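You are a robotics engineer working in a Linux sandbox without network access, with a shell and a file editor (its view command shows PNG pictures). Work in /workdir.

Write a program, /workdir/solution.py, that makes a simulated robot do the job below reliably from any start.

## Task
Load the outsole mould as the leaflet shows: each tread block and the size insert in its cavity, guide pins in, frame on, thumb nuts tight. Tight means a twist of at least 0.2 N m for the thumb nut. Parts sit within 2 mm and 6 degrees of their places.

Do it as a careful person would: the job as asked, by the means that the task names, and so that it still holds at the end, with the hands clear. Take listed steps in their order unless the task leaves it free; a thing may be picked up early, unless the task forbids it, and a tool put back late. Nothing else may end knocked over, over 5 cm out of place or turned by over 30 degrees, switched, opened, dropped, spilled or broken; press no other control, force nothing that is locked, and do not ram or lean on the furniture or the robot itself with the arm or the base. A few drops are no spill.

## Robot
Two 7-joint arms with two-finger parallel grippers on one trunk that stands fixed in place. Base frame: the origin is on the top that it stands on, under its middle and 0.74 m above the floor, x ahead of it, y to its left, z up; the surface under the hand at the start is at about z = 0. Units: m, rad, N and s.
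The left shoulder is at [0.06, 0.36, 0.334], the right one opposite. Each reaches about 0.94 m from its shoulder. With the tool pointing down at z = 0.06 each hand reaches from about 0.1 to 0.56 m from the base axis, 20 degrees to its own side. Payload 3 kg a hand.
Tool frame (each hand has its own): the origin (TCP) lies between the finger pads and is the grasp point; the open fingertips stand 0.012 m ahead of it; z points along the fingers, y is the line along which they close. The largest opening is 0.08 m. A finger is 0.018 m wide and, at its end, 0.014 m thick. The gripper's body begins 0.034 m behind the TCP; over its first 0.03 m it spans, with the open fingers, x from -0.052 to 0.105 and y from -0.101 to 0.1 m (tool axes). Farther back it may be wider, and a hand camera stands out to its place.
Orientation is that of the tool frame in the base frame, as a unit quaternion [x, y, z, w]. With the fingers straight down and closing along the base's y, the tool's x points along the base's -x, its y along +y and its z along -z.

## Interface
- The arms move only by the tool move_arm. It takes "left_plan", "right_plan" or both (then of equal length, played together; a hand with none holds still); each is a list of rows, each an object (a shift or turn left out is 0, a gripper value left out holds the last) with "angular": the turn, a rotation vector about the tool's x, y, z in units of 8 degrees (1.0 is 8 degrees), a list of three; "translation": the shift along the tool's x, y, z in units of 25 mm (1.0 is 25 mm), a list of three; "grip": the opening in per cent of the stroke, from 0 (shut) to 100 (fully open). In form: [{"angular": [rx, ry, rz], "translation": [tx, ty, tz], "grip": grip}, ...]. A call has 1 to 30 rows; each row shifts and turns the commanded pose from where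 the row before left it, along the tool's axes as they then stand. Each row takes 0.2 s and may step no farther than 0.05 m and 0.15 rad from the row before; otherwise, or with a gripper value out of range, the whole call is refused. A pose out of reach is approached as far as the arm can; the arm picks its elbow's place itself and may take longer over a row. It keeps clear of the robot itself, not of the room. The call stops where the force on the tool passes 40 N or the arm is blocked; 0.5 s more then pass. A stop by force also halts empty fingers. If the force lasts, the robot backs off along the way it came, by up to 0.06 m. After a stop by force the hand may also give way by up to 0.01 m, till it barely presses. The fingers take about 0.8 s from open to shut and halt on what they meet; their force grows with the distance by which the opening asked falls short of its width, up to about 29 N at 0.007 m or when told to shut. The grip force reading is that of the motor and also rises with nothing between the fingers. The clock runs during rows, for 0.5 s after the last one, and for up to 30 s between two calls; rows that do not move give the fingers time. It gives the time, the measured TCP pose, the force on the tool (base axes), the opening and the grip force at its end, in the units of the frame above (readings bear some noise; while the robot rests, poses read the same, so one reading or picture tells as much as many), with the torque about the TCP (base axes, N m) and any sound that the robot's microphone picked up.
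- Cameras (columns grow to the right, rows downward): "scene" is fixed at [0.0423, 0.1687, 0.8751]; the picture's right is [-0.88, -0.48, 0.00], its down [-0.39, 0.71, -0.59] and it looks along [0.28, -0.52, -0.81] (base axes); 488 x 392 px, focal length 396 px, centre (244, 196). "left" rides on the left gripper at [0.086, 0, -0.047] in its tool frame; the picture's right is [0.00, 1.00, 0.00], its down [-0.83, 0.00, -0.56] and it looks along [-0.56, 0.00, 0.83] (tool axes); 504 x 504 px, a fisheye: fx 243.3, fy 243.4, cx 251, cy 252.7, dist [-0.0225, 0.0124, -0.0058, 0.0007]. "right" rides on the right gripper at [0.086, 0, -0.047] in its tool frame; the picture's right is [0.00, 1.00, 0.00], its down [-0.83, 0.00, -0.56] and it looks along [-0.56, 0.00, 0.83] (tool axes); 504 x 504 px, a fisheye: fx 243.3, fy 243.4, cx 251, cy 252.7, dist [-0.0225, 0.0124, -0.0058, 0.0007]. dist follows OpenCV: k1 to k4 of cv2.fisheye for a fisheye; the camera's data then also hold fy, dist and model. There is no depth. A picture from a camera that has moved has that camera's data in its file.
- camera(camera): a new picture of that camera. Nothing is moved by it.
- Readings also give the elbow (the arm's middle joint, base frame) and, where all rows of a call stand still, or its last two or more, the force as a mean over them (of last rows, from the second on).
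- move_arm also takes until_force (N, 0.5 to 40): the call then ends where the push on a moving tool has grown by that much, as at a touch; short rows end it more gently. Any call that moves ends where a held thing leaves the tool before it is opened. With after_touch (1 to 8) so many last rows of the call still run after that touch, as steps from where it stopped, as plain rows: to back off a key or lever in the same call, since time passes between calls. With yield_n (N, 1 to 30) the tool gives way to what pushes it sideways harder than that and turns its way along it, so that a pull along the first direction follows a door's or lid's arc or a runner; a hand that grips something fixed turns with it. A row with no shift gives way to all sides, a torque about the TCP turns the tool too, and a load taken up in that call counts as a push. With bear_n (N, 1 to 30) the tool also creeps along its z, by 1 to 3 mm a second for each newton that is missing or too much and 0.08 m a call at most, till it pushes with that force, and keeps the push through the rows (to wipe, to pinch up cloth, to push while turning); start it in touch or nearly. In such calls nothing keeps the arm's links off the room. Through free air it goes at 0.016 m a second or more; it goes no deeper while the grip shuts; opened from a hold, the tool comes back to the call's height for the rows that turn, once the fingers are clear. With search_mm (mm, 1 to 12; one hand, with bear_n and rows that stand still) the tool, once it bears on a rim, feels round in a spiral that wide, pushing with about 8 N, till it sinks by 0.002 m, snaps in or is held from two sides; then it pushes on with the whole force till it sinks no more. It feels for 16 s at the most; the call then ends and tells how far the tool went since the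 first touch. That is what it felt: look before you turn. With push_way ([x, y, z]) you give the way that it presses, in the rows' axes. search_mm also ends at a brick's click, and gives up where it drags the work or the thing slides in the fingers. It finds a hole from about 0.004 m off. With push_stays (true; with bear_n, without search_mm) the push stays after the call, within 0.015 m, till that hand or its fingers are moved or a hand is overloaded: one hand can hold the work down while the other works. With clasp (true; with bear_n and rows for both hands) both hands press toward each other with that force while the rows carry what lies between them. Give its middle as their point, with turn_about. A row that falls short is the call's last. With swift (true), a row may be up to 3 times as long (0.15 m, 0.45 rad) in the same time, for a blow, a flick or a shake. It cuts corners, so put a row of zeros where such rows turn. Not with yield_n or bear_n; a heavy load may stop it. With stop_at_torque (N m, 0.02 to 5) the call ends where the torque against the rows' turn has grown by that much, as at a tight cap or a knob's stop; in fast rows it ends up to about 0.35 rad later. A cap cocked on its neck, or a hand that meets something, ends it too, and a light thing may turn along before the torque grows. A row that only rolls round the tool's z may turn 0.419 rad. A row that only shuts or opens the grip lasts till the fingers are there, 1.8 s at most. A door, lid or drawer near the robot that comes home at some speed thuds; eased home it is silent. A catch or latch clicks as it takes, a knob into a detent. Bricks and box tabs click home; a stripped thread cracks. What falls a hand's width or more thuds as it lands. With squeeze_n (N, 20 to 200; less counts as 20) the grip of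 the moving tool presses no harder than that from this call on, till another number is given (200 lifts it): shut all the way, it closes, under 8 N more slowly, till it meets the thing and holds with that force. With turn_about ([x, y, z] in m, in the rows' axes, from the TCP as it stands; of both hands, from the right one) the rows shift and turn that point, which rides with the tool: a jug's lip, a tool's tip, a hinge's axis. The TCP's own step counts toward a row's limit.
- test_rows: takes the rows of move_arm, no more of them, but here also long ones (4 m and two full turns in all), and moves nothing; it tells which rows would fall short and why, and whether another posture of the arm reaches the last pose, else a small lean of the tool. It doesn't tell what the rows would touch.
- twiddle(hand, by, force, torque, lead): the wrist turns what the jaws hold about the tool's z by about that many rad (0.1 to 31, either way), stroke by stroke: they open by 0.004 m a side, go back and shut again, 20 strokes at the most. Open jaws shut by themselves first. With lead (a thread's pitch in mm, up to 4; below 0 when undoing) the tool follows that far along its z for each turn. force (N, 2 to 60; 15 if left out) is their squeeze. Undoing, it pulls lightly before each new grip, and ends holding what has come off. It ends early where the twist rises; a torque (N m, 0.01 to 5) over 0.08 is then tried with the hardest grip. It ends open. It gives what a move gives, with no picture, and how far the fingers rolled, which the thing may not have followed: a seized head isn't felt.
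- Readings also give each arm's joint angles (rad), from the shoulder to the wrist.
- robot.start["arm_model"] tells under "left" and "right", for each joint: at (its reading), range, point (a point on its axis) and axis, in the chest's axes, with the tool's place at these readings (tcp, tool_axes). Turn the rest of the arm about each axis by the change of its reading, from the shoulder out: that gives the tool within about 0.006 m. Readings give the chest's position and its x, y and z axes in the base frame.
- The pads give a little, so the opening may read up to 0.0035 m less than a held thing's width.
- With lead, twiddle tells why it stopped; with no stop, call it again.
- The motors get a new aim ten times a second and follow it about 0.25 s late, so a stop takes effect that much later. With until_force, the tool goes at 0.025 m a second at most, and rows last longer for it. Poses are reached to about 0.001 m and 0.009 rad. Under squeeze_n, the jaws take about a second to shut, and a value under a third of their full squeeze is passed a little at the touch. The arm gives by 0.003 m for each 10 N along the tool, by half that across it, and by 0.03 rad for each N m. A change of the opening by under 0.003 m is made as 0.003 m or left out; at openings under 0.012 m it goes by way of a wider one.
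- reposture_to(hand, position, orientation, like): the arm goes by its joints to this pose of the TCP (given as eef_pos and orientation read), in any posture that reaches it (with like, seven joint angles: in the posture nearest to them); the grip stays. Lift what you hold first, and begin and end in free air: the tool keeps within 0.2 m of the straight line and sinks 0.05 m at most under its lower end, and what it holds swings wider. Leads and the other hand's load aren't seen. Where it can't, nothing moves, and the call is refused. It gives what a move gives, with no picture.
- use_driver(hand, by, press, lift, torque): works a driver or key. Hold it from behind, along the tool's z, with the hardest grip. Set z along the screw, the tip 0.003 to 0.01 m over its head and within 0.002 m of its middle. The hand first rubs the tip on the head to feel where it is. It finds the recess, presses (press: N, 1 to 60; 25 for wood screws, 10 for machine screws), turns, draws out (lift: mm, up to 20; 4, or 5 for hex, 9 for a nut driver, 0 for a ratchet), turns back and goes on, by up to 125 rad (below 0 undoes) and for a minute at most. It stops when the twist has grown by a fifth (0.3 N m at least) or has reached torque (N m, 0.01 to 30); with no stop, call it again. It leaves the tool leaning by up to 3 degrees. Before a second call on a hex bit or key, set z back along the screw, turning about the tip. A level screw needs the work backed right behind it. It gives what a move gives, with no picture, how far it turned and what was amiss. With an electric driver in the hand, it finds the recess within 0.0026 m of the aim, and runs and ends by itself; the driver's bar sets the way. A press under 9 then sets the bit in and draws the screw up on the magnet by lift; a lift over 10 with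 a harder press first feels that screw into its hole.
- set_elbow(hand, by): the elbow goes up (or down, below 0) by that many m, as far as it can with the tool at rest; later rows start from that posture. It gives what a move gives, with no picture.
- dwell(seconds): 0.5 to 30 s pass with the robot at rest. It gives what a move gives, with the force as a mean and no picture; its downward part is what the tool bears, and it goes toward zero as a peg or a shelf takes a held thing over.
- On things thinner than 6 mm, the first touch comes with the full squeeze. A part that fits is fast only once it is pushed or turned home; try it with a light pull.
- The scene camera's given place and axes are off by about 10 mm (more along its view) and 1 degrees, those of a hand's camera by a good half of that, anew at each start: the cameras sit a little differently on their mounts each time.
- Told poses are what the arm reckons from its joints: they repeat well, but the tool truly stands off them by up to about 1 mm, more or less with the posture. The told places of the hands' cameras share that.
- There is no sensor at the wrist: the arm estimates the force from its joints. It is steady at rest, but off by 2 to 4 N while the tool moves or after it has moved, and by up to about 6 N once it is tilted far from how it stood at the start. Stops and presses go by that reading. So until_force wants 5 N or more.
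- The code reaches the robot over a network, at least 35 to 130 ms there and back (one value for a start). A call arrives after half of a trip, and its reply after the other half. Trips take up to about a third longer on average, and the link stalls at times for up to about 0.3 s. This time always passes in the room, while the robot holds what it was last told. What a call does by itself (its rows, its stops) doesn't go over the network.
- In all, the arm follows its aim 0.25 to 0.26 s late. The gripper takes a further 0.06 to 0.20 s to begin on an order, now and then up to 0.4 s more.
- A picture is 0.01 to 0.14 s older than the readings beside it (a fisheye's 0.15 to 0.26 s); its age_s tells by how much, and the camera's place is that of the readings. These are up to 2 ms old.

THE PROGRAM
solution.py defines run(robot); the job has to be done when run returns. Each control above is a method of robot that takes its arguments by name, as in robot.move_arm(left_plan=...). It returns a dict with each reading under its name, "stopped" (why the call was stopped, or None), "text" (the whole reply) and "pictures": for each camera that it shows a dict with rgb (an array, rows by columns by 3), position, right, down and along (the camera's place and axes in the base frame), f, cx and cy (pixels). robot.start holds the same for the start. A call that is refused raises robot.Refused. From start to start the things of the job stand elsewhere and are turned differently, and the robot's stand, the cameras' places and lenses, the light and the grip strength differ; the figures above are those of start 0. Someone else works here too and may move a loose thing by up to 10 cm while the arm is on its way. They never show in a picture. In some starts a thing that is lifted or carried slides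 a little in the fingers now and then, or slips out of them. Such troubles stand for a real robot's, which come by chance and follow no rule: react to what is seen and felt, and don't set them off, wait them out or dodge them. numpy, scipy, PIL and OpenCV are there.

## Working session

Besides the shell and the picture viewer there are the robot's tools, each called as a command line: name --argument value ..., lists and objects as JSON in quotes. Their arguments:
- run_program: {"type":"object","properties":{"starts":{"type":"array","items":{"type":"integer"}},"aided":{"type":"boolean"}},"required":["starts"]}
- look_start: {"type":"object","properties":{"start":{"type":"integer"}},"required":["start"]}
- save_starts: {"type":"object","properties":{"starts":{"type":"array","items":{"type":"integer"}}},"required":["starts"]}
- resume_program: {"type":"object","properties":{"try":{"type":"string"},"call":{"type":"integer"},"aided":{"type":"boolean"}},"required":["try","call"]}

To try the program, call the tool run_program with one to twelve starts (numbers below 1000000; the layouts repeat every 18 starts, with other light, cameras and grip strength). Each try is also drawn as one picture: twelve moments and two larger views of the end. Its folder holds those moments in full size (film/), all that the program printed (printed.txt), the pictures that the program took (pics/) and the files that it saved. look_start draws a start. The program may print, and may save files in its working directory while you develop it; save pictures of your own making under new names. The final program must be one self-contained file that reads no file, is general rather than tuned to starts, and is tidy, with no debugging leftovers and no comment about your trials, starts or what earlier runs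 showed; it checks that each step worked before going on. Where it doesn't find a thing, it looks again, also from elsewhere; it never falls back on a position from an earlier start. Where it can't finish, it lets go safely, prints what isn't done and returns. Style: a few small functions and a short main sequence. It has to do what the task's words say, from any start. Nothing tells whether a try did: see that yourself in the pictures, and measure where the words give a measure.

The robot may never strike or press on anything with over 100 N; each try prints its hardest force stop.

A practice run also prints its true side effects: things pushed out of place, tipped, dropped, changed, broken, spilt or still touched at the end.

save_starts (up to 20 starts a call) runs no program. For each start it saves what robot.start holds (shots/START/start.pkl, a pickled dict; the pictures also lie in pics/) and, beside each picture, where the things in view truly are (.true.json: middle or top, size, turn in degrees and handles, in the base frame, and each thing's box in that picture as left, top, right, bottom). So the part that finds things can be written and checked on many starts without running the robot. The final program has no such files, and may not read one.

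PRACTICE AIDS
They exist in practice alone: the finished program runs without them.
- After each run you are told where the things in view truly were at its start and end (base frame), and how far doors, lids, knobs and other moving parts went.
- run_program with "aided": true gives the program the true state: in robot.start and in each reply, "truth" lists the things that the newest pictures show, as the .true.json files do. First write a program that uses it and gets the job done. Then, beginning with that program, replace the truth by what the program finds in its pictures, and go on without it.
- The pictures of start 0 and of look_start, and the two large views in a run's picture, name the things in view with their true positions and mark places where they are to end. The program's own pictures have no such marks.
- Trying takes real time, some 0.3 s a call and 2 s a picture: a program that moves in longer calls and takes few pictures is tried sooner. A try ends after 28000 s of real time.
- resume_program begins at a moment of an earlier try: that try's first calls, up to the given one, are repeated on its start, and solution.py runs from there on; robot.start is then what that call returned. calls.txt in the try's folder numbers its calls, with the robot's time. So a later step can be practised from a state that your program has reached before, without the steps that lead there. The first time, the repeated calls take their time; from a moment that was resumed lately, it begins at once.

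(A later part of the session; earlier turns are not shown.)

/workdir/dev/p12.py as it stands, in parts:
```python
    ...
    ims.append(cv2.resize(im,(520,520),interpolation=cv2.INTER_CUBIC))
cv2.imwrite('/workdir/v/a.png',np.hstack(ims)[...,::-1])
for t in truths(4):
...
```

run_program --starts '[108,109,110,111,112,113,114,115,116,117,118,119]'

```text
start 108: the program ran to its end; ended at 1458 s after 820 calls; force stops 0; side effects: none; picture: runs/037_start108/film.png
truly, at the start (base frame, m): orange tread block middle [0.38, -0.573, 0.01], turned 76.0 degrees; black tread block middle [0.081, -0.514, 0.01], turned 163.0 degrees; grey tread block middle [0.197, -0.658, 0.01], turned 34.0 degrees; grey tread block middle [0.343, -0.686, 0.01], turned 33.0 degrees; black tread block middle [0.241, -0.119, 0.01], turned 176.0 degrees; black tread block middle [0.143, -0.068, 0.01], turned -166.0 degrees; orange tread block middle [0.529, -0.017, 0.01], turned -140.0 degrees; grey tread block middle [0.063, -0.651, 0.01], turned 11.0 degrees; black tread block middle [0.115, -0.148, 0.01], turned -99.0 degrees; black tread block middle [0.374, -0.107, 0.01], turned -118.0 degrees; orange tread block middle [0.571, -0.644, 0.01], turned 82.0 degrees; brass size insert middle [0.312, -0.09, 0.008], turned -124.0 degrees; blue mould frame middle [0.418, -0.35, 0.016], turned -90.0 degrees; guide pin middle [0.468, -0.058, 0.027], turned 90.0 degrees; guide pin middle [0.468, -0.642, 0.027], turned 90.0 degrees; thumb nut middle [0.181, -0.147, 0.009], turned -23.0 degrees
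truly, at the end (base frame, m): orange tread block middle [0.25, -0.464, 0.024], turned -90.0 degrees; black tread block middle [0.225, -0.434, 0.024], turned -90.0 degrees; grey tread block middle [0.267, -0.432, 0.024], turned -89.0 degrees; grey tread block middle [0.223, -0.398, 0.024], turned -90.0 degrees; black tread block middle [0.268, -0.399, 0.024], turned -90.0 degrees; black tread block middle [0.225, -0.36, 0.024], turned -90.0 degrees; orange tread block middle [0.264, -0.361, 0.024], turned -90.0 degrees; grey tread block middle [0.229, -0.28, 0.024], turned -90.0 degrees; black tread block middle [0.261, -0.281, 0.024], turned -90.0 degrees; black tread block middle [0.228, -0.243, 0.024], turned -90.0 degrees; orange tread block middle [0.261, -0.242, 0.024], turned -90.0 degrees; brass size insert middle [0.242, -0.32, 0.022], turned -90.0 degrees; blue mould frame middle [0.245, -0.35, 0.024], turned -90.0 degrees; guide pin middle [0.296, -0.22, 0.026], turned 9.0 degrees; guide pin middle [0.195, -0.485, 0.026], turned 129.0 degrees; thumb nut middle [0.301, -0.345, 0.037], turned -5.0 degrees
near thumb nut: the left arm falls short
near thumb nut: the left arm falls short
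Not done: nothing

start 109: the program ran to its end; ended at 1454 s after 829 calls; force stops 1, the hardest at 42 N; side effects: none; picture: runs/037_start109/film.png
truly, at the start (base frame, m): orange tread block middle [0.129, -0.643, 0.01], turned 180.0 degrees; black tread block middle [0.535, -0.649, 0.01], turned -82.0 degrees; grey tread block middle [0.341, -0.609, 0.01], turned -117.0 degrees; grey tread block middle [0.259, -0.572, 0.01], turned -93.0 degrees; black tread block middle [0.081, -0.198, 0.01], turned -141.0 degrees; black tread block middle [0.293, -0.115, 0.01], turned -60.0 degrees; orange tread block middle [0.384, -0.041, 0.01], turned -125.0 degrees; grey tread block middle [0.407, -0.651, 0.01], turned -84.0 degrees; black tread block middle [0.179, -0.049, 0.01], turned -141.0 degrees; black tread block middle [0.378, -0.137, 0.01], turned 118.0 degrees; orange tread block middle [0.119, -0.56, 0.01], turned -37.0 degrees; brass size insert middle [0.434, -0.163, 0.008], turned -3.0 degrees; blue mould frame middle [0.418, -0.35, 0.016], turned -90.0 degrees; guide pin middle [0.468, -0.058, 0.027], turned 90.0 degrees; guide pin middle [0.468, -0.642, 0.027], turned 90.0 degrees; thumb nut middle [0.555, -0.026, 0.009], turned 145.0 degrees
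truly, at the end (base frame, m): orange tread block middle [0.25, -0.464, 0.024], turned -90.0 degrees; black tread block middle [0.225, -0.434, 0.024], turned -90.0 degrees; grey tread block middle [0.267, -0.432, 0.024], turned -90.0 degrees; grey tread block middle [0.224, -0.398, 0.024], turned -90.0 degrees; black tread block middle [0.267, -0.398, 0.024], turned -90.0 degrees; black tread block middle [0.224, -0.36, 0.024], turned -90.0 degrees; orange tread block middle [0.264, -0.361, 0.024], turned -90.0 degrees; grey tread block middle [0.229, -0.279, 0.024], turned -90.0 degrees; black tread block middle [0.261, -0.281, 0.024], turned -90.0 degrees; black tread block middle [0.227, -0.243, 0.024], turned -90.0 degrees; orange tread block middle [0.26, -0.241, 0.024], turned -90.0 degrees; brass size insert middle [0.242, -0.32, 0.022], turned -89.0 degrees; blue mould frame middle [0.246, -0.35, 0.024], turned -90.0 degrees; guide pin middle [0.296, -0.22, 0.026], turned -27.0 degrees; guide pin middle [0.195, -0.485, 0.026], turned 131.0 degrees; thumb nut middle [0.301, -0.345, 0.037], turned 128.0 degrees
size insert: it is not where it was seen
far heel block: it is not between the fingers
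frame: stopped in row 8 (left hand): the force on the tool passed its limit at 42 N (the readings are from after the stop); the commanded pose is now the measured one
Not done: nothing

start 110: the program ran to its end; ended at 1409 s after 812 calls; force stops 1, the hardest at 40 N; side effects: none; picture: runs/037_start110/film.png
truly, at the start (base frame, m): orange tread block middle [0.393, -0.561, 0.01], turned -153.0 degrees; black tread block middle [0.415, -0.686, 0.01], turned -68.0 degrees; grey tread block middle [0.082, -0.668, 0.01], turned 180.0 degrees; grey tread block middle [0.056, -0.588, 0.01], turned -104.0 degrees; black tread block middle [0.222, -0.1, 0.01], turned 51.0 degrees; orange tread block middle [0.323, -0.015, 0.01], turned -20.0 degrees; grey tread block middle [0.24, -0.609, 0.01], turned -144.0 degrees; black tread block middle [0.13, -0.14, 0.01], turned -99.0 degrees; black tread block middle [0.402, -0.138, 0.01], turned -134.0 degrees; orange tread block middle [0.126, -0.579, 0.01], turned -145.0 degrees; brass size insert middle [0.129, -0.227, 0.008], turned 74.0 degrees; blue mould frame middle [0.412, -0.353, 0.016], turned -90.0 degrees; guide pin middle [0.468, -0.058, 0.027], turned 90.0 degrees; guide pin middle [0.468, -0.642, 0.027], turned 90.0 degrees; thumb nut middle [0.417, -0.243, 0.013], turned -4.0 degrees; thumb nut middle [0.346, -0.696, 0.009], turned 17.0 degrees
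truly, at the end (base frame, m): orange tread block middle [0.25, -0.464, 0.024], turned -90.0 degrees; black tread block middle [0.225, -0.433, 0.024], turned -90.0 degrees; grey tread block middle [0.267, -0.433, 0.024], turned -90.0 degrees; grey tread block middle [0.224, -0.398, 0.024], turned -90.0 degrees; black tread block middle [0.268, -0.399, 0.024], turned -90.0 degrees; black tread block middle [0.225, -0.36, 0.024], turned -90.0 degrees; orange tread block middle [0.263, -0.361, 0.024], turned -90.0 degrees; grey tread block middle [0.228, -0.281, 0.024], turned -90.0 degrees; black tread block middle [0.261, -0.281, 0.024], turned -90.0 degrees; black tread block middle [0.227, -0.243, 0.024], turned -90.0 degrees; orange tread block middle [0.261, -0.242, 0.024], turned -90.0 degrees; brass size insert middle [0.242, -0.32, 0.022], turned -90.0 degrees; blue mould frame middle [0.246, -0.35, 0.024], turned -90.0 degrees; guide pin middle [0.296, -0.22, 0.026], turned -32.0 degrees; guide pin middle [0.195, -0.485, 0.026], turned 90.0 degrees; thumb nut middle [0.189, -0.305, 0.037], turned -167.0 degrees
Not done: nothing

start 111: the program ran to its end; ended at 1129 s after 624 calls; force stops 1, the hardest at 40 N; side effects: none; picture: runs/037_start111/film.png
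truly, at the start (base frame, m): orange tread block middle [0.223, -0.336, 0.01], turned 74.0 degrees; black tread block middle [0.382, -0.385, 0.01], turned -30.0 degrees; grey tread block middle [0.038, -0.126, 0.01], turned 64.0 degrees; grey tread block middle [0.583, -0.388, 0.01], turned -84.0 degrees; black tread block middle [0.129, -0.128, 0.01], turned -106.0 degrees; black tread block middle [0.383, 0.187, 0.01], turned -22.0 degrees; orange tread block middle [0.531, 0.289, 0.01], turned -13.0 degrees; grey tread block middle [0.134, -0.239, 0.01], turned 31.0 degrees; black tread block middle [0.118, 0.063, 0.01], turned -108.0 degrees; black tread block middle [0.294, 0.158, 0.01], turned 159.0 degrees; orange tread block middle [0.622, -0.305, 0.01], turned -176.0 degrees; brass size insert middle [0.211, 0.184, 0.008], turned 13.0 degrees; blue mould frame middle [0.413, -0.048, 0.016], turned -91.0 degrees; guide pin middle [0.468, 0.242, 0.027], turned 90.0 degrees; guide pin middle [0.468, -0.342, 0.027], turned 90.0 degrees; thumb nut middle [0.157, 0.205, 0.009], turned 169.0 degrees
truly, at the end (base frame, m): orange tread block middle [0.249, -0.164, 0.024], turned -90.0 degrees; black tread block middle [0.225, -0.133, 0.024], turned -90.0 degrees; grey tread block middle [0.267, -0.132, 0.024], turned -90.0 degrees; grey tread block middle [0.224, -0.098, 0.024], turned -90.0 degrees; black tread block middle [0.267, -0.099, 0.024], turned -90.0 degrees; black tread block middle [0.224, -0.06, 0.024], turned -90.0 degrees; orange tread block middle [0.263, -0.061, 0.024], turned -90.0 degrees; grey tread block middle [0.228, 0.02, 0.024], turned -90.0 degrees; black tread block middle [0.261, 0.019, 0.024], turned -90.0 degrees; black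 tread block middle [0.227, 0.057, 0.024], turned -90.0 degrees; orange tread block middle [0.261, 0.058, 0.024], turned -90.0 degrees; brass size insert middle [0.242, -0.02, 0.022], turned -90.0 degrees; blue mould frame middle [0.245, -0.05, 0.024], turned -90.0 degrees; guide pin middle [0.296, 0.08, 0.026], turned -132.0 degrees; guide pin middle [0.195, -0.185, 0.026], turned 28.0 degrees; thumb nut middle [0.301, -0.045, 0.037], turned -91.0 degrees
far heel block: it is not where it was seen
far heel block: it is not between the fingers
frame: it does not go over the pins
Not done: nothing

start 112: the program ran to its end; ended at 1273 s after 716 calls; force stops 0; side effects: none; picture: runs/037_start112/film.png
truly, at the start (base frame, m): orange tread block middle [0.543, -0.452, 0.01], turned 118.0 degrees; black tread block middle [0.182, -0.416, 0.01], turned -64.0 degrees; grey tread block middle [0.373, -0.444, 0.01], turned -93.0 degrees; grey tread block middle [0.293, -0.415, 0.01], turned 30.0 degrees; black tread block middle [0.1, -0.072, 0.01], turned -79.0 degrees; black tread block middle [0.12, 0.028, 0.01], turned 24.0 degrees; orange tread block middle [0.308, 0.14, 0.01], turned -152.0 degrees; grey tread block middle [0.092, -0.203, 0.01], turned -7.0 degrees; black tread block middle [0.22, 0.084, 0.01], turned -102.0 degrees; black tread block middle [0.411, 0.104, 0.01], turned 0.0 degrees; orange tread block middle [0.147, -0.492, 0.01], turned 33.0 degrees; brass size insert middle [0.524, 0.172, 0.008], turned -128.0 degrees; blue mould frame middle [0.418, -0.15, 0.016], turned -90.0 degrees; guide pin middle [0.468, 0.142, 0.027], turned 90.0 degrees; guide pin middle [0.468, -0.442, 0.027], turned 90.0 degrees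; thumb nut middle [0.423, -0.086, 0.013], turned 7.0 degrees
truly, at the end (base frame, m): orange tread block middle [0.251, -0.264, 0.024], turned -90.0 degrees; black tread block middle [0.224, -0.234, 0.024], turned -90.0 degrees; grey tread block middle [0.267, -0.232, 0.024], turned -90.0 degrees; grey tread block middle [0.223, -0.198, 0.024], turned -90.0 degrees; black tread block middle [0.267, -0.199, 0.024], turned -90.0 degrees; black tread block middle [0.224, -0.16, 0.024], turned -90.0 degrees; orange tread block middle [0.263, -0.161, 0.024], turned -90.0 degrees; grey tread block middle [0.228, -0.08, 0.024], turned -91.0 degrees; black tread block middle [0.261, -0.081, 0.024], turned -90.0 degrees; black tread block middle [0.226, -0.043, 0.024], turned -90.0 degrees; orange tread block middle [0.26, -0.042, 0.024], turned -90.0 degrees; brass size insert middle [0.242, -0.12, 0.022], turned -89.0 degrees; blue mould frame middle [0.245, -0.15, 0.024], turned -90.0 degrees; guide pin middle [0.296, -0.02, 0.026], turned 110.0 degrees; guide pin middle [0.195, -0.285, 0.026], turned 130.0 degrees; thumb nut middle [0.189, -0.105, 0.037], turned 92.0 degrees
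far thumb nut: it is not where it was seen
near thumb nut: it is not between the fingers
Not done: nothing

start 113: the program ran to its end; ended at 1179 s after 681 calls; force stops 2, the hardest at 40 N; side effects: none; picture: runs/037_start113/film.png
truly, at the start (base frame, m): orange tread block middle [0.385, -0.407, 0.01], turned 63.0 degrees; black tread block middle [0.266, -0.252, 0.01], turned 74.0 degrees; grey tread block middle [0.09, -0.02, 0.01], turned 160.0 degrees; grey tread block middle [0.083, -0.094, 0.01], turned 47.0 degrees; black tread block middle [0.041, 0.18, 0.01], turned 20.0 degrees; black tread block middle [0.306, 0.184, 0.01], turned -63.0 degrees; orange tread block middle [0.191, 0.189, 0.01], turned 6.0 degrees; grey tread block middle [0.36, -0.311, 0.01], turned 150.0 degrees; black tread block middle [0.156, 0.267, 0.01], turned -100.0 degrees; black tread block middle [0.386, 0.169, 0.01], turned 67.0 degrees; orange tread block middle [0.164, -0.265, 0.01], turned 167.0 degrees; brass size insert middle [0.333, 0.274, 0.008], turned 63.0 degrees; blue mould frame middle [0.405, -0.045, 0.016], turned -89.0 degrees; guide pin middle [0.468, 0.242, 0.027], turned 90.0 degrees; guide pin middle [0.468, -0.342, 0.027], turned 90.0 degrees; thumb nut middle [0.276, 0.182, 0.012], turned -63.0 degrees
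truly, at the end (base frame, m): orange tread block middle [0.251, -0.164, 0.024], turned -90.0 degrees; black tread block middle [0.225, -0.133, 0.024], turned -90.0 degrees; grey tread block middle [0.267, -0.132, 0.024], turned -90.0 degrees; grey tread block middle [0.223, -0.098, 0.024], turned -90.0 degrees; black tread block middle [0.268, -0.099, 0.024], turned -90.0 degrees; black tread block middle [0.224, -0.06, 0.024], turned -90.0 degrees; orange tread block middle [0.263, -0.061, 0.024], turned -90.0 degrees; grey tread block middle [0.229, 0.02, 0.024], turned -90.0 degrees; black tread block middle [0.261, 0.019, 0.024], turned -90.0 degrees; black tread block middle [0.226, 0.056, 0.024], turned -90.0 degrees; orange tread block middle [0.26, 0.058, 0.024], turned -90.0 degrees; brass size insert middle [0.242, -0.02, 0.022], turned -90.0 degrees; blue mould frame middle [0.246, -0.05, 0.024], turned -90.0 degrees; guide pin middle [0.296, 0.08, 0.026], turned -132.0 degrees; guide pin middle [0.195, -0.185, 0.026], turned -50.0 degrees; thumb nut middle [0.189, -0.005, 0.037], turned -16.0 degrees
far breast block: it does not go in
far breast block: it is not where it was seen
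near thumb nut: it is not where it was seen
Not done: nothing

start 114: the program ran to its end; ended at 1373 s after 735 calls; force stops 1, the hardest at 40 N; side effects: none; picture: runs/037_start114/film.png
truly, at the start (base frame, m): orange tread block middle [0.14, -0.155, 0.01], turned -48.0 degrees; black tread block middle [0.3, -0.269, 0.01], turned 18.0 degrees; grey tread block middle [0.384, -0.359, 0.01], turned -33.0 degrees; grey tread block middle [0.133, -0.252, 0.01], turned -176.0 degrees; black tread block middle [0.206, 0.199, 0.01], turned 140.0 degrees; black tread block middle [0.328, 0.194, 0.01], turned -94.0 degrees; orange tread block middle [0.086, -0.008, 0.01], turned -16.0 degrees; grey tread block middle [0.2, -0.272, 0.01], turned 46.0 degrees; black tread block middle [0.202, 0.279, 0.01], turned -76.0 degrees; black tread block middle [0.62, 0.214, 0.01], turned 42.0 degrees; orange tread block middle [0.031, -0.24, 0.01], turned -41.0 degrees; brass size insert middle [0.131, 0.056, 0.008], turned 114.0 degrees; blue mould frame middle [0.418, -0.05, 0.016], turned -90.0 degrees; guide pin middle [0.468, 0.242, 0.027], turned 90.0 degrees; guide pin middle [0.468, -0.342, 0.027], turned 90.0 degrees; thumb nut middle [0.238, 0.194, 0.009], turned 173.0 degrees
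truly, at the end (base frame, m): orange tread block middle [0.25, -0.164, 0.024], turned -90.0 degrees; black tread block middle [0.225, -0.134, 0.024], turned -90.0 degrees; grey tread block middle [0.267, -0.132, 0.024], turned -90.0 degrees; grey tread block middle [0.223, -0.098, 0.024], turned -90.0 degrees; black tread block middle [0.268, -0.099, 0.024], turned -90.0 degrees; black tread block middle [0.224, -0.06, 0.024], turned -89.0 degrees; orange tread block middle [0.264, -0.061, 0.024], turned -90.0 degrees; grey tread block middle [0.228, 0.02, 0.024], turned -90.0 degrees; black tread block middle [0.261, 0.019, 0.024], turned -90.0 degrees; black tread block middle [0.227, 0.057, 0.024], turned -90.0 degrees; orange tread block middle [0.261, 0.057, 0.024], turned -90.0 degrees; brass size insert middle [0.242, -0.02, 0.022], turned -90.0 degrees; blue mould frame middle [0.246, -0.05, 0.024], turned -90.0 degrees; guide pin middle [0.296, 0.08, 0.026], turned -135.0 degrees; guide pin middle [0.195, -0.185, 0.026], turned 26.0 degrees; thumb nut middle [0.301, -0.045, 0.037], turned 132.0 degrees
far heel block: it is not where it was seen
far heel block: it slipped out of the right hand
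near heel block: it is not where it was seen
near heel block: it slipped out of the right hand
near ball block: the left arm falls short
frame: it does not go over the pins
frame: it is not where it was seen
near thumb nut: it slipped out of the left hand
Not done: nothing

start 115: the program ran to its end; ended at 1072 s after 596 calls; force stops 1, the hardest at 40 N; side effects: none; picture: runs/037_start115/film.png
truly, at the start (base frame, m): orange tread block middle [0.515, -0.381, 0.01], turned 149.0 degrees; black tread block middle [0.364, -0.347, 0.01], turned 133.0 degrees; grey tread block middle [0.228, -0.333, 0.01], turned -102.0 degrees; grey tread block middle [0.053, -0.133, 0.01], turned 60.0 degrees; black tread block middle [0.305, 0.236, 0.01], turned -86.0 degrees; black tread block middle [0.228, 0.167, 0.01], turned -150.0 degrees; orange tread block middle [0.131, 0.225, 0.01], turned -114.0 degrees; grey tread block middle [0.294, -0.375, 0.01], turned 98.0 degrees; black tread block middle [0.091, 0.054, 0.01], turned -54.0 degrees; black tread block middle [0.394, 0.271, 0.01], turned -60.0 degrees; orange tread block middle [0.292, -0.267, 0.01], turned 163.0 degrees; brass size insert middle [0.103, -0.04, 0.008], turned 131.0 degrees; blue mould frame middle [0.412, -0.049, 0.016], turned -91.0 degrees; guide pin middle [0.468, 0.242, 0.027], turned 90.0 degrees; guide pin middle [0.468, -0.342, 0.027], turned 90.0 degrees; thumb nut middle [0.388, 0.154, 0.009], turned 173.0 degrees
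truly, at the end (base frame, m): orange tread block middle [0.25, -0.164, 0.024], turned -90.0 degrees; black tread block middle [0.225, -0.133, 0.024], turned -90.0 degrees; grey tread block middle [0.266, -0.132, 0.024], turned -90.0 degrees; grey tread block middle [0.223, -0.098, 0.024], turned -90.0 degrees; black tread block middle [0.267, -0.099, 0.024], turned -90.0 degrees; black tread block middle [0.224, -0.06, 0.024], turned -90.0 degrees; orange tread block middle [0.264, -0.061, 0.024], turned -90.0 degrees; grey tread block middle [0.228, 0.02, 0.024], turned -90.0 degrees; black tread block middle [0.26, 0.02, 0.024], turned -90.0 degrees; black tread block middle [0.226, 0.057, 0.024], turned -90.0 degrees; orange tread block middle [0.261, 0.057, 0.024], turned -90.0 degrees; brass size insert middle [0.242, -0.02, 0.022], turned -90.0 degrees; blue mould frame middle [0.246, -0.05, 0.024], turned -90.0 degrees; guide pin middle [0.296, 0.08, 0.026], turned -128.0 degrees; guide pin middle [0.195, -0.185, 0.026], turned 30.0 degrees; thumb nut middle [0.189, -0.005, 0.037], turned 41.0 degrees
Not done: nothing

start 116: the program ran to its end; ended at 1054 s after 575 calls; force stops 1, the hardest at 40 N; side effects: none; picture: runs/037_start116/film.png
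truly, at the start (base frame, m): orange tread block middle [0.107, -0.041, 0.01], turned 26.0 degrees; black tread block middle [0.591, -0.377, 0.01], turned 104.0 degrees; grey tread block middle [0.112, -0.162, 0.01], turned -172.0 degrees; grey tread block middle [0.35, -0.391, 0.01], turned 174.0 degrees; black tread block middle [0.277, 0.247, 0.01], turned 17.0 degrees; black tread block middle [0.203, 0.155, 0.01], turned -83.0 degrees; orange tread block middle [0.57, 0.251, 0.01], turned 175.0 degrees; grey tread block middle [0.449, -0.429, 0.01], turned -128.0 degrees; black tread block middle [0.097, 0.038, 0.01], turned -67.0 degrees; black tread block middle [0.023, 0.162, 0.01], turned 130.0 degrees; orange tread block middle [0.333, -0.256, 0.01], turned -109.0 degrees; brass size insert middle [0.359, 0.277, 0.008], turned 19.0 degrees; blue mould frame middle [0.418, -0.05, 0.016], turned -90.0 degrees; guide pin middle [0.468, 0.242, 0.027], turned 90.0 degrees; guide pin middle [0.468, -0.342, 0.027], turned 90.0 degrees; thumb nut middle [0.206, 0.125, 0.01], turned 146.0 degrees
truly, at the end (base frame, m): orange tread block middle [0.25, -0.164, 0.024], turned -90.0 degrees; black tread block middle [0.225, -0.134, 0.024], turned -90.0 degrees; grey tread block middle [0.267, -0.132, 0.024], turned -90.0 degrees; grey tread block middle [0.223, -0.097, 0.024], turned -90.0 degrees; black tread block middle [0.268, -0.099, 0.024], turned -90.0 degrees; black tread block middle [0.225, -0.06, 0.024], turned -90.0 degrees; orange tread block middle [0.264, -0.06, 0.024], turned -90.0 degrees; grey tread block middle [0.229, 0.02, 0.024], turned -90.0 degrees; black tread block middle [0.26, 0.02, 0.024], turned -90.0 degrees; black tread block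 middle [0.227, 0.057, 0.024], turned -90.0 degrees; orange tread block middle [0.261, 0.058, 0.024], turned -90.0 degrees; brass size insert middle [0.242, -0.02, 0.022], turned -90.0 degrees; blue mould frame middle [0.246, -0.05, 0.024], turned -90.0 degrees; guide pin middle [0.296, 0.08, 0.026], turned -128.0 degrees; guide pin middle [0.195, -0.185, 0.026], turned 31.0 degrees; thumb nut middle [0.189, -0.005, 0.037], turned -154.0 degrees
Not done: nothing

start 117: the program ran to its end; ended at 973 s after 580 calls; force stops 1, the hardest at 40 N; side effects: none; picture: runs/037_start117/film.png
truly, at the start (base frame, m): orange tread block middle [0.589, -0.321, 0.01], turned -52.0 degrees; black tread block middle [0.348, -0.257, 0.01], turned 17.0 degrees; grey tread block middle [0.098, -0.075, 0.01], turned -87.0 degrees; grey tread block middle [0.066, -0.18, 0.01], turned 29.0 degrees; black tread block middle [0.277, 0.169, 0.01], turned -89.0 degrees; black tread block middle [0.565, 0.259, 0.01], turned 44.0 degrees; orange tread block middle [0.475, 0.291, 0.01], turned 50.0 degrees; grey tread block middle [0.14, -0.243, 0.01], turned -17.0 degrees; black tread block middle [0.09, 0.123, 0.01], turned 73.0 degrees; black tread block middle [0.394, 0.284, 0.01], turned -137.0 degrees; orange tread block middle [0.327, -0.326, 0.01], turned -21.0 degrees; brass size insert middle [0.205, 0.234, 0.008], turned -74.0 degrees; blue mould frame middle [0.418, -0.05, 0.016], turned -90.0 degrees; guide pin middle [0.468, 0.242, 0.027], turned 90.0 degrees; guide pin middle [0.468, -0.342, 0.027], turned 90.0 degrees; thumb nut middle [0.183, 0.168, 0.009], turned -146.0 degrees
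truly, at the end (base frame, m): orange tread block middle [0.25, -0.164, 0.024], turned -90.0 degrees; black tread block middle [0.225, -0.134, 0.024], turned -90.0 degrees; grey tread block middle [0.266, -0.132, 0.024], turned -90.0 degrees; grey tread block middle [0.223, -0.098, 0.024], turned -90.0 degrees; black tread block middle [0.268, -0.1, 0.024], turned -90.0 degrees; black tread block middle [0.224, -0.06, 0.024], turned -90.0 degrees; orange tread block middle [0.263, -0.061, 0.024], turned -90.0 degrees; grey tread block middle [0.229, 0.02, 0.024], turned -90.0 degrees; black tread block middle [0.26, 0.019, 0.024], turned -90.0 degrees; black tread block middle [0.227, 0.057, 0.024], turned -90.0 degrees; orange tread block middle [0.26, 0.058, 0.024], turned -90.0 degrees; brass size insert middle [0.242, -0.02, 0.022], turned -90.0 degrees; blue mould frame middle [0.246, -0.05, 0.024], turned -90.0 degrees; guide pin middle [0.296, 0.08, 0.026], turned -133.0 degrees; guide pin middle [0.195, -0.185, 0.026], turned 30.0 degrees; thumb nut middle [0.189, -0.005, 0.037], turned -178.0 degrees
Not done: nothing

start 118: the program ran to its end; ended at 1274 s after 705 calls; force stops 0; side effects: none; picture: runs/037_start118/film.png
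truly, at the start (base frame, m): orange tread block middle [0.364, -0.491, 0.01], turned -169.0 degrees; black tread block middle [0.388, -0.61, 0.01], turned -93.0 degrees; grey tread block middle [0.297, -0.458, 0.01], turned 145.0 degrees; grey tread block middle [0.59, -0.518, 0.01], turned -17.0 degrees; black tread block middle [0.082, 0.106, 0.01], turned -146.0 degrees; black tread block middle [0.259, -0.034, 0.01], turned 50.0 degrees; orange tread block middle [0.18, 0.032, 0.01], turned 17.0 degrees; grey tread block middle [0.022, -0.515, 0.01], turned 170.0 degrees; black tread block middle [0.081, -0.184, 0.01], turned -56.0 degrees; black tread block middle [0.33, 0.066, 0.01], turned -18.0 degrees; orange tread block middle [0.117, -0.481, 0.01], turned 119.0 degrees; brass size insert middle [0.101, -0.085, 0.008], turned -97.0 degrees; blue mould frame middle [0.407, -0.245, 0.016], turned -90.0 degrees; guide pin middle [0.468, 0.042, 0.027], turned 90.0 degrees; guide pin middle [0.468, -0.542, 0.027], turned 90.0 degrees; thumb nut middle [0.395, 0.029, 0.009], turned -163.0 degrees
truly, at the end (base frame, m): orange tread block middle [0.249, -0.364, 0.024], turned -90.0 degrees; black tread block middle [0.225, -0.334, 0.024], turned -90.0 degrees; grey tread block middle [0.267, -0.332, 0.024], turned -90.0 degrees; grey tread block middle [0.223, -0.298, 0.024], turned -90.0 degrees; black tread block middle [0.268, -0.299, 0.024], turned -90.0 degrees; black tread block middle [0.224, -0.26, 0.024], turned -90.0 degrees; orange tread block middle [0.264, -0.261, 0.024], turned -90.0 degrees; grey tread block middle [0.229, -0.18, 0.024], turned -90.0 degrees; black tread block middle [0.261, -0.181, 0.024], turned -90.0 degrees; black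 tread block middle [0.227, -0.143, 0.024], turned -90.0 degrees; orange tread block middle [0.261, -0.142, 0.024], turned -90.0 degrees; brass size insert middle [0.242, -0.22, 0.022], turned -90.0 degrees; blue mould frame middle [0.246, -0.25, 0.024], turned -90.0 degrees; guide pin middle [0.296, -0.12, 0.026], turned -28.0 degrees; guide pin middle [0.195, -0.385, 0.026], turned 130.0 degrees; thumb nut middle [0.301, -0.245, 0.037], turned -27.0 degrees
far heel block: it is not where it was seen
near ball block: it is not between the fingers
Not done: nothing

start 119: the program ran to its end; ended at 1553 s after 871 calls; force stops 0; side effects: none; picture: runs/037_start119/film.png
truly, at the start (base frame, m): orange tread block middle [0.399, -0.566, 0.01], turned -151.0 degrees; black tread block middle [0.389, -0.679, 0.01], turned 118.0 degrees; grey tread block middle [0.031, -0.576, 0.01], turned 179.0 degrees; grey tread block middle [0.169, -0.564, 0.01], turned -98.0 degrees; black tread block middle [0.211, -0.059, 0.01], turned -12.0 degrees; black tread block middle [0.207, -0.142, 0.01], turned -112.0 degrees; orange tread block middle [0.086, -0.227, 0.01], turned 13.0 degrees; grey tread block middle [0.219, -0.654, 0.01], turned -48.0 degrees; black tread block middle [0.074, -0.083, 0.01], turned 18.0 degrees; black tread block middle [0.292, -0.041, 0.01], turned -116.0 degrees; orange tread block middle [0.288, -0.587, 0.01], turned -79.0 degrees; brass size insert middle [0.564, -0.06, 0.008], turned 17.0 degrees; blue mould frame middle [0.418, -0.35, 0.016], turned -90.0 degrees; guide pin middle [0.468, -0.058, 0.027], turned 90.0 degrees; guide pin middle [0.468, -0.642, 0.027], turned 90.0 degrees; thumb nut middle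 [0.227, -0.245, 0.027], turned 42.0 degrees
truly, at the end (base frame, m): orange tread block middle [0.251, -0.463, 0.024], turned -90.0 degrees; black tread block middle [0.225, -0.434, 0.024], turned -90.0 degrees; grey tread block middle [0.267, -0.432, 0.024], turned -90.0 degrees; grey tread block middle [0.223, -0.397, 0.024], turned -90.0 degrees; black tread block middle [0.268, -0.398, 0.024], turned -90.0 degrees; black tread block middle [0.224, -0.359, 0.024], turned -90.0 degrees; orange tread block middle [0.263, -0.36, 0.024], turned -90.0 degrees; grey tread block middle [0.228, -0.28, 0.024], turned -90.0 degrees; black tread block middle [0.26, -0.281, 0.024], turned -90.0 degrees; black tread block middle [0.227, -0.244, 0.024], turned -90.0 degrees; orange tread block middle [0.26, -0.242, 0.024], turned -90.0 degrees; brass size insert middle [0.242, -0.32, 0.022], turned -90.0 degrees; blue mould frame middle [0.246, -0.35, 0.024], turned -90.0 degrees; guide pin middle [0.296, -0.22, 0.026], turned -30.0 degrees; guide pin middle [0.195, -0.485, 0.026], turned 129.0 degrees; thumb nut middle [0.301, -0.345, 0.037], turned -158.0 degrees
far waist block: the left arm falls short
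near front block: it does not go in
Not done: nothing
```

```bash
cd /workdir; ls runs/037_start108 runs/037_start108/film; cat runs/037_start108/printed.txt | tail -5; tail -3 runs/037_start108/calls.txt
```

```text
runs/037_start108:
calls.txt
film
film.png
pics
printed.txt
solution.py

runs/037_start108/film:
00_0s.png
01_40s.png
02_108s.png
03_157s.png
04_243s.png
05_337s.png
06_518s.png
07_716s.png
08_888s.png
09_1042s.png
10_1284s.png
11_1458s.png
near thumb nut: the left arm falls short
near thumb nut: the left arm falls short
Not done: nothing
818 1454.7 s reposture_to
819 1456.2 s move_arm
820 1457.6 s move_arm
```

View /workdir/runs/037_start114/film.png

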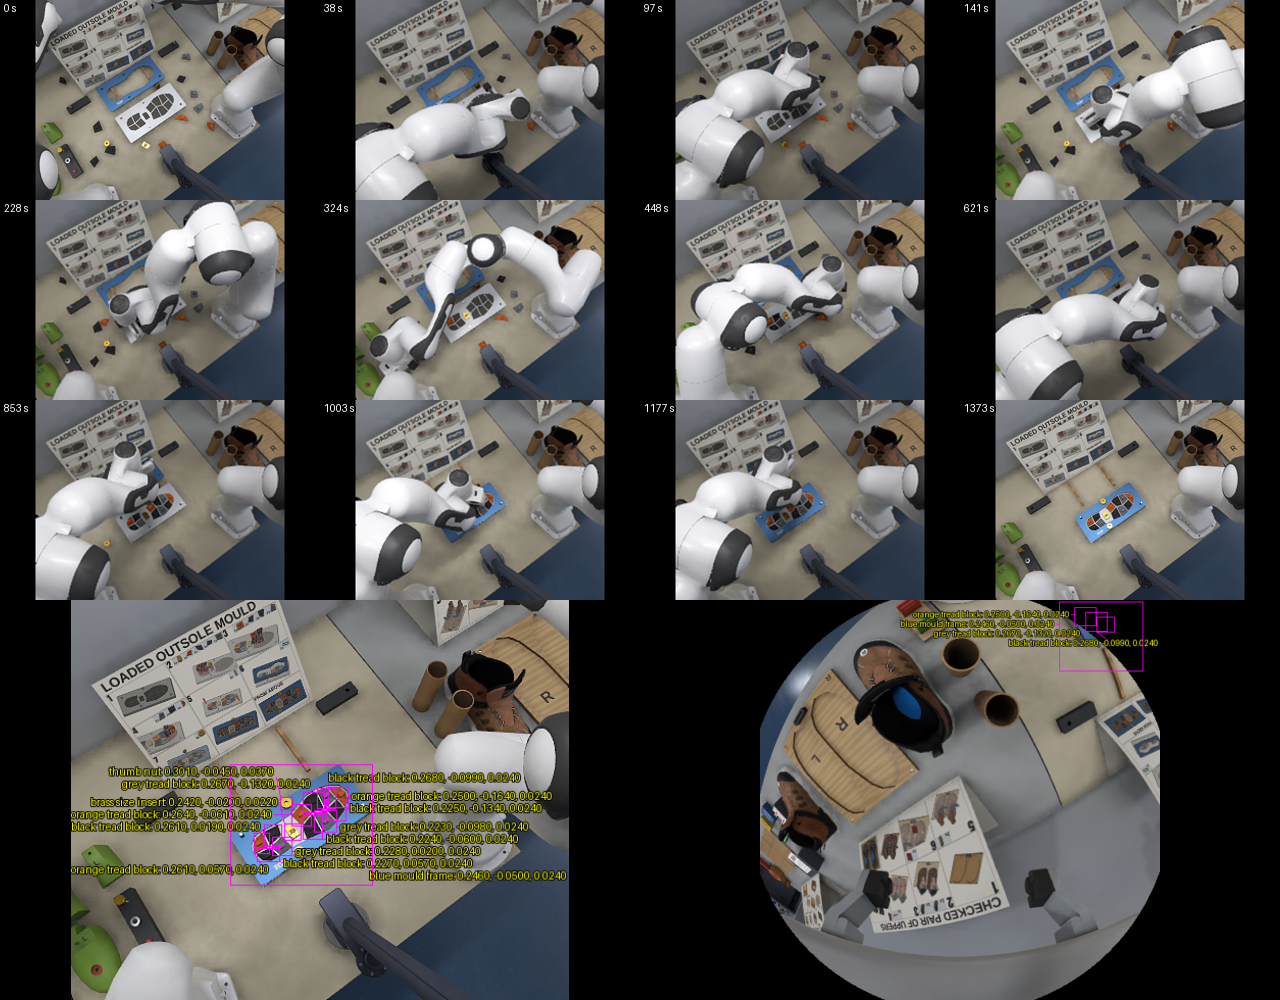

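```bash
cd /workdir; cat > dev/ends.py <<'E'
import sys,glob,cv2,numpy as np
out=[]
for d in sorted(glob.glob(f'/workdir/runs/{sys.argv[1]}_start*')):
    im=cv2.imread(sorted(glob.glob(d+'/film/*.png'))[-1]); f=im.astype(int)
    blue=((f[...,0]-f[...,2])>55)&(f[...,0]>110); blue=cv2.morphologyEx(blue.astype(np.uint8),cv2.MORPH_CLOSE,np.ones((15,15)))
    n,l,st,c=cv2.connectedComponentsWithStats(blue); H,W=blue.shape
    ok=[i for i in range(1,n) if st[i,0]>2 and st[i,1]>2 and st[i,0]+st[i,2]<W-2 and st[i,1]+st[i,3]<H-2]
    x,y=c[max(ok,key=lambda i:st[i,4])]; r=W//6
    t=cv2.resize(cv2.getRectSubPix(im,(2*r,int(1.6*r)),(float(x),float(y))),(400,320),interpolation=cv2.INTER_CUBIC)
    cv2.putText(t,d.split('start')[1],(5,20),0,.7,(0,255,255),2); out.append(t)
while len(out)%4: out.append(out[0]*0)
cv2.imwrite('/workdir/v/a.png',np.vstack([np.hstack(out[i:i+4]) for i in range(0,len(out),4)]))
E
python3 dev/ends.py 037
```

```text
Traceback (most recent call last):
  File "/workdir/dev/ends.py", line 8, in <module>
    x,y=c[max(ok,key=lambda i:st[i,4])]; r=W//6
          ~~~^^^^^^^^^^^^^^^^^^^^^^^^^
ValueError: max() iterable argument is empty
```

View /workdir/v/a.png

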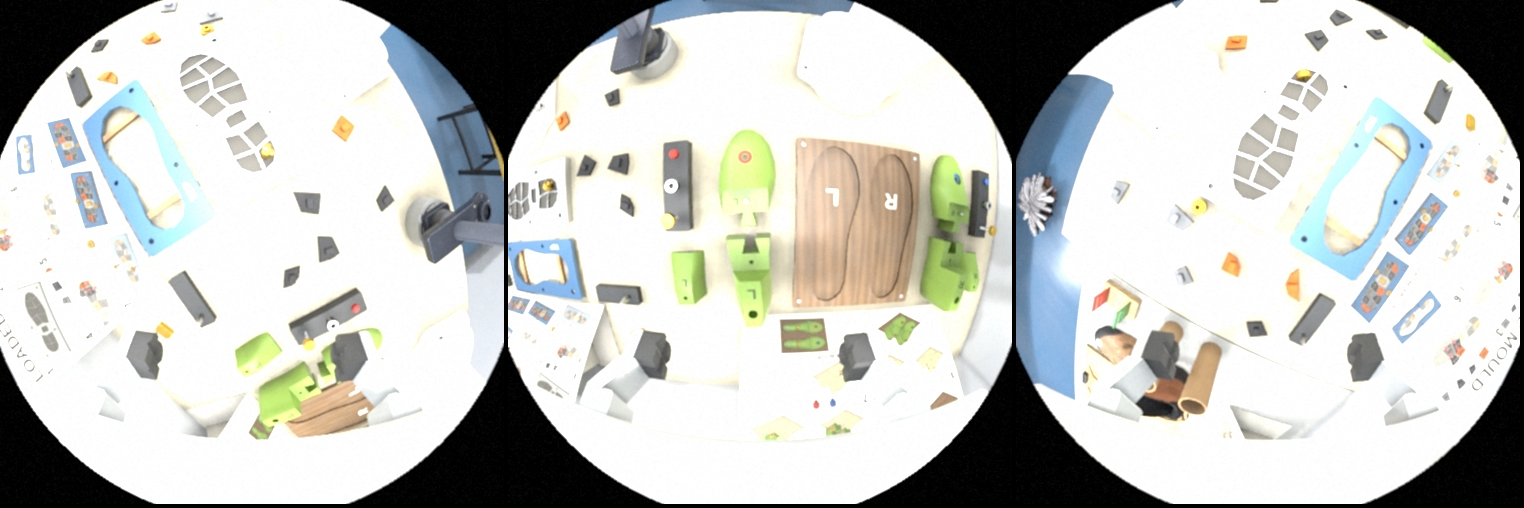

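```bash
cd /workdir; cat > dev/ends.py <<'E'
import sys,glob,cv2,numpy as np
out=[]
for d in sorted(glob.glob(f'/workdir/runs/{sys.argv[1]}_start*')):
    im=cv2.imread(sorted(glob.glob(d+'/film/*.png'))[-1]); f=im.astype(float)+10; H,W=im.shape[:2]
    brass=(f[...,1]/f[...,0]>1.45)&(f[...,2]/f[...,1]<1.35)&(f[...,2]/f[...,1]>.98); orange=(f[...,2]/f[...,1]>1.55); blue=(f[...,0]/f[...,2]>1.5)
    b=lambda m,s:cv2.GaussianBlur(m.astype(np.float32),(0,0),s)
    y,x=np.unravel_index((b(brass,14)*b(orange,22)*b(blue,22)).argmax(),(H,W)); r=W//6
    t=cv2.resize(cv2.getRectSubPix(im,(2*r,int(1.6*r)),(float(x),float(y))),(400,320),interpolation=cv2.INTER_CUBIC)
    cv2.putText(t,d.split('start')[1],(5,20),0,.7,(0,255,255),2); out.append(t)
while len(out)%4: out.append(out[0]*0)
cv2.imwrite('/workdir/v/ends.png',np.vstack([np.hstack(out[i:i+4]) for i in range(0,len(out),4)]))
E
python3 dev/ends.py 037 && ls -la v/ends.png
```

```text
-rw-r--r-- 1 agent agent 1570171 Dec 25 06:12 v/ends.png
```

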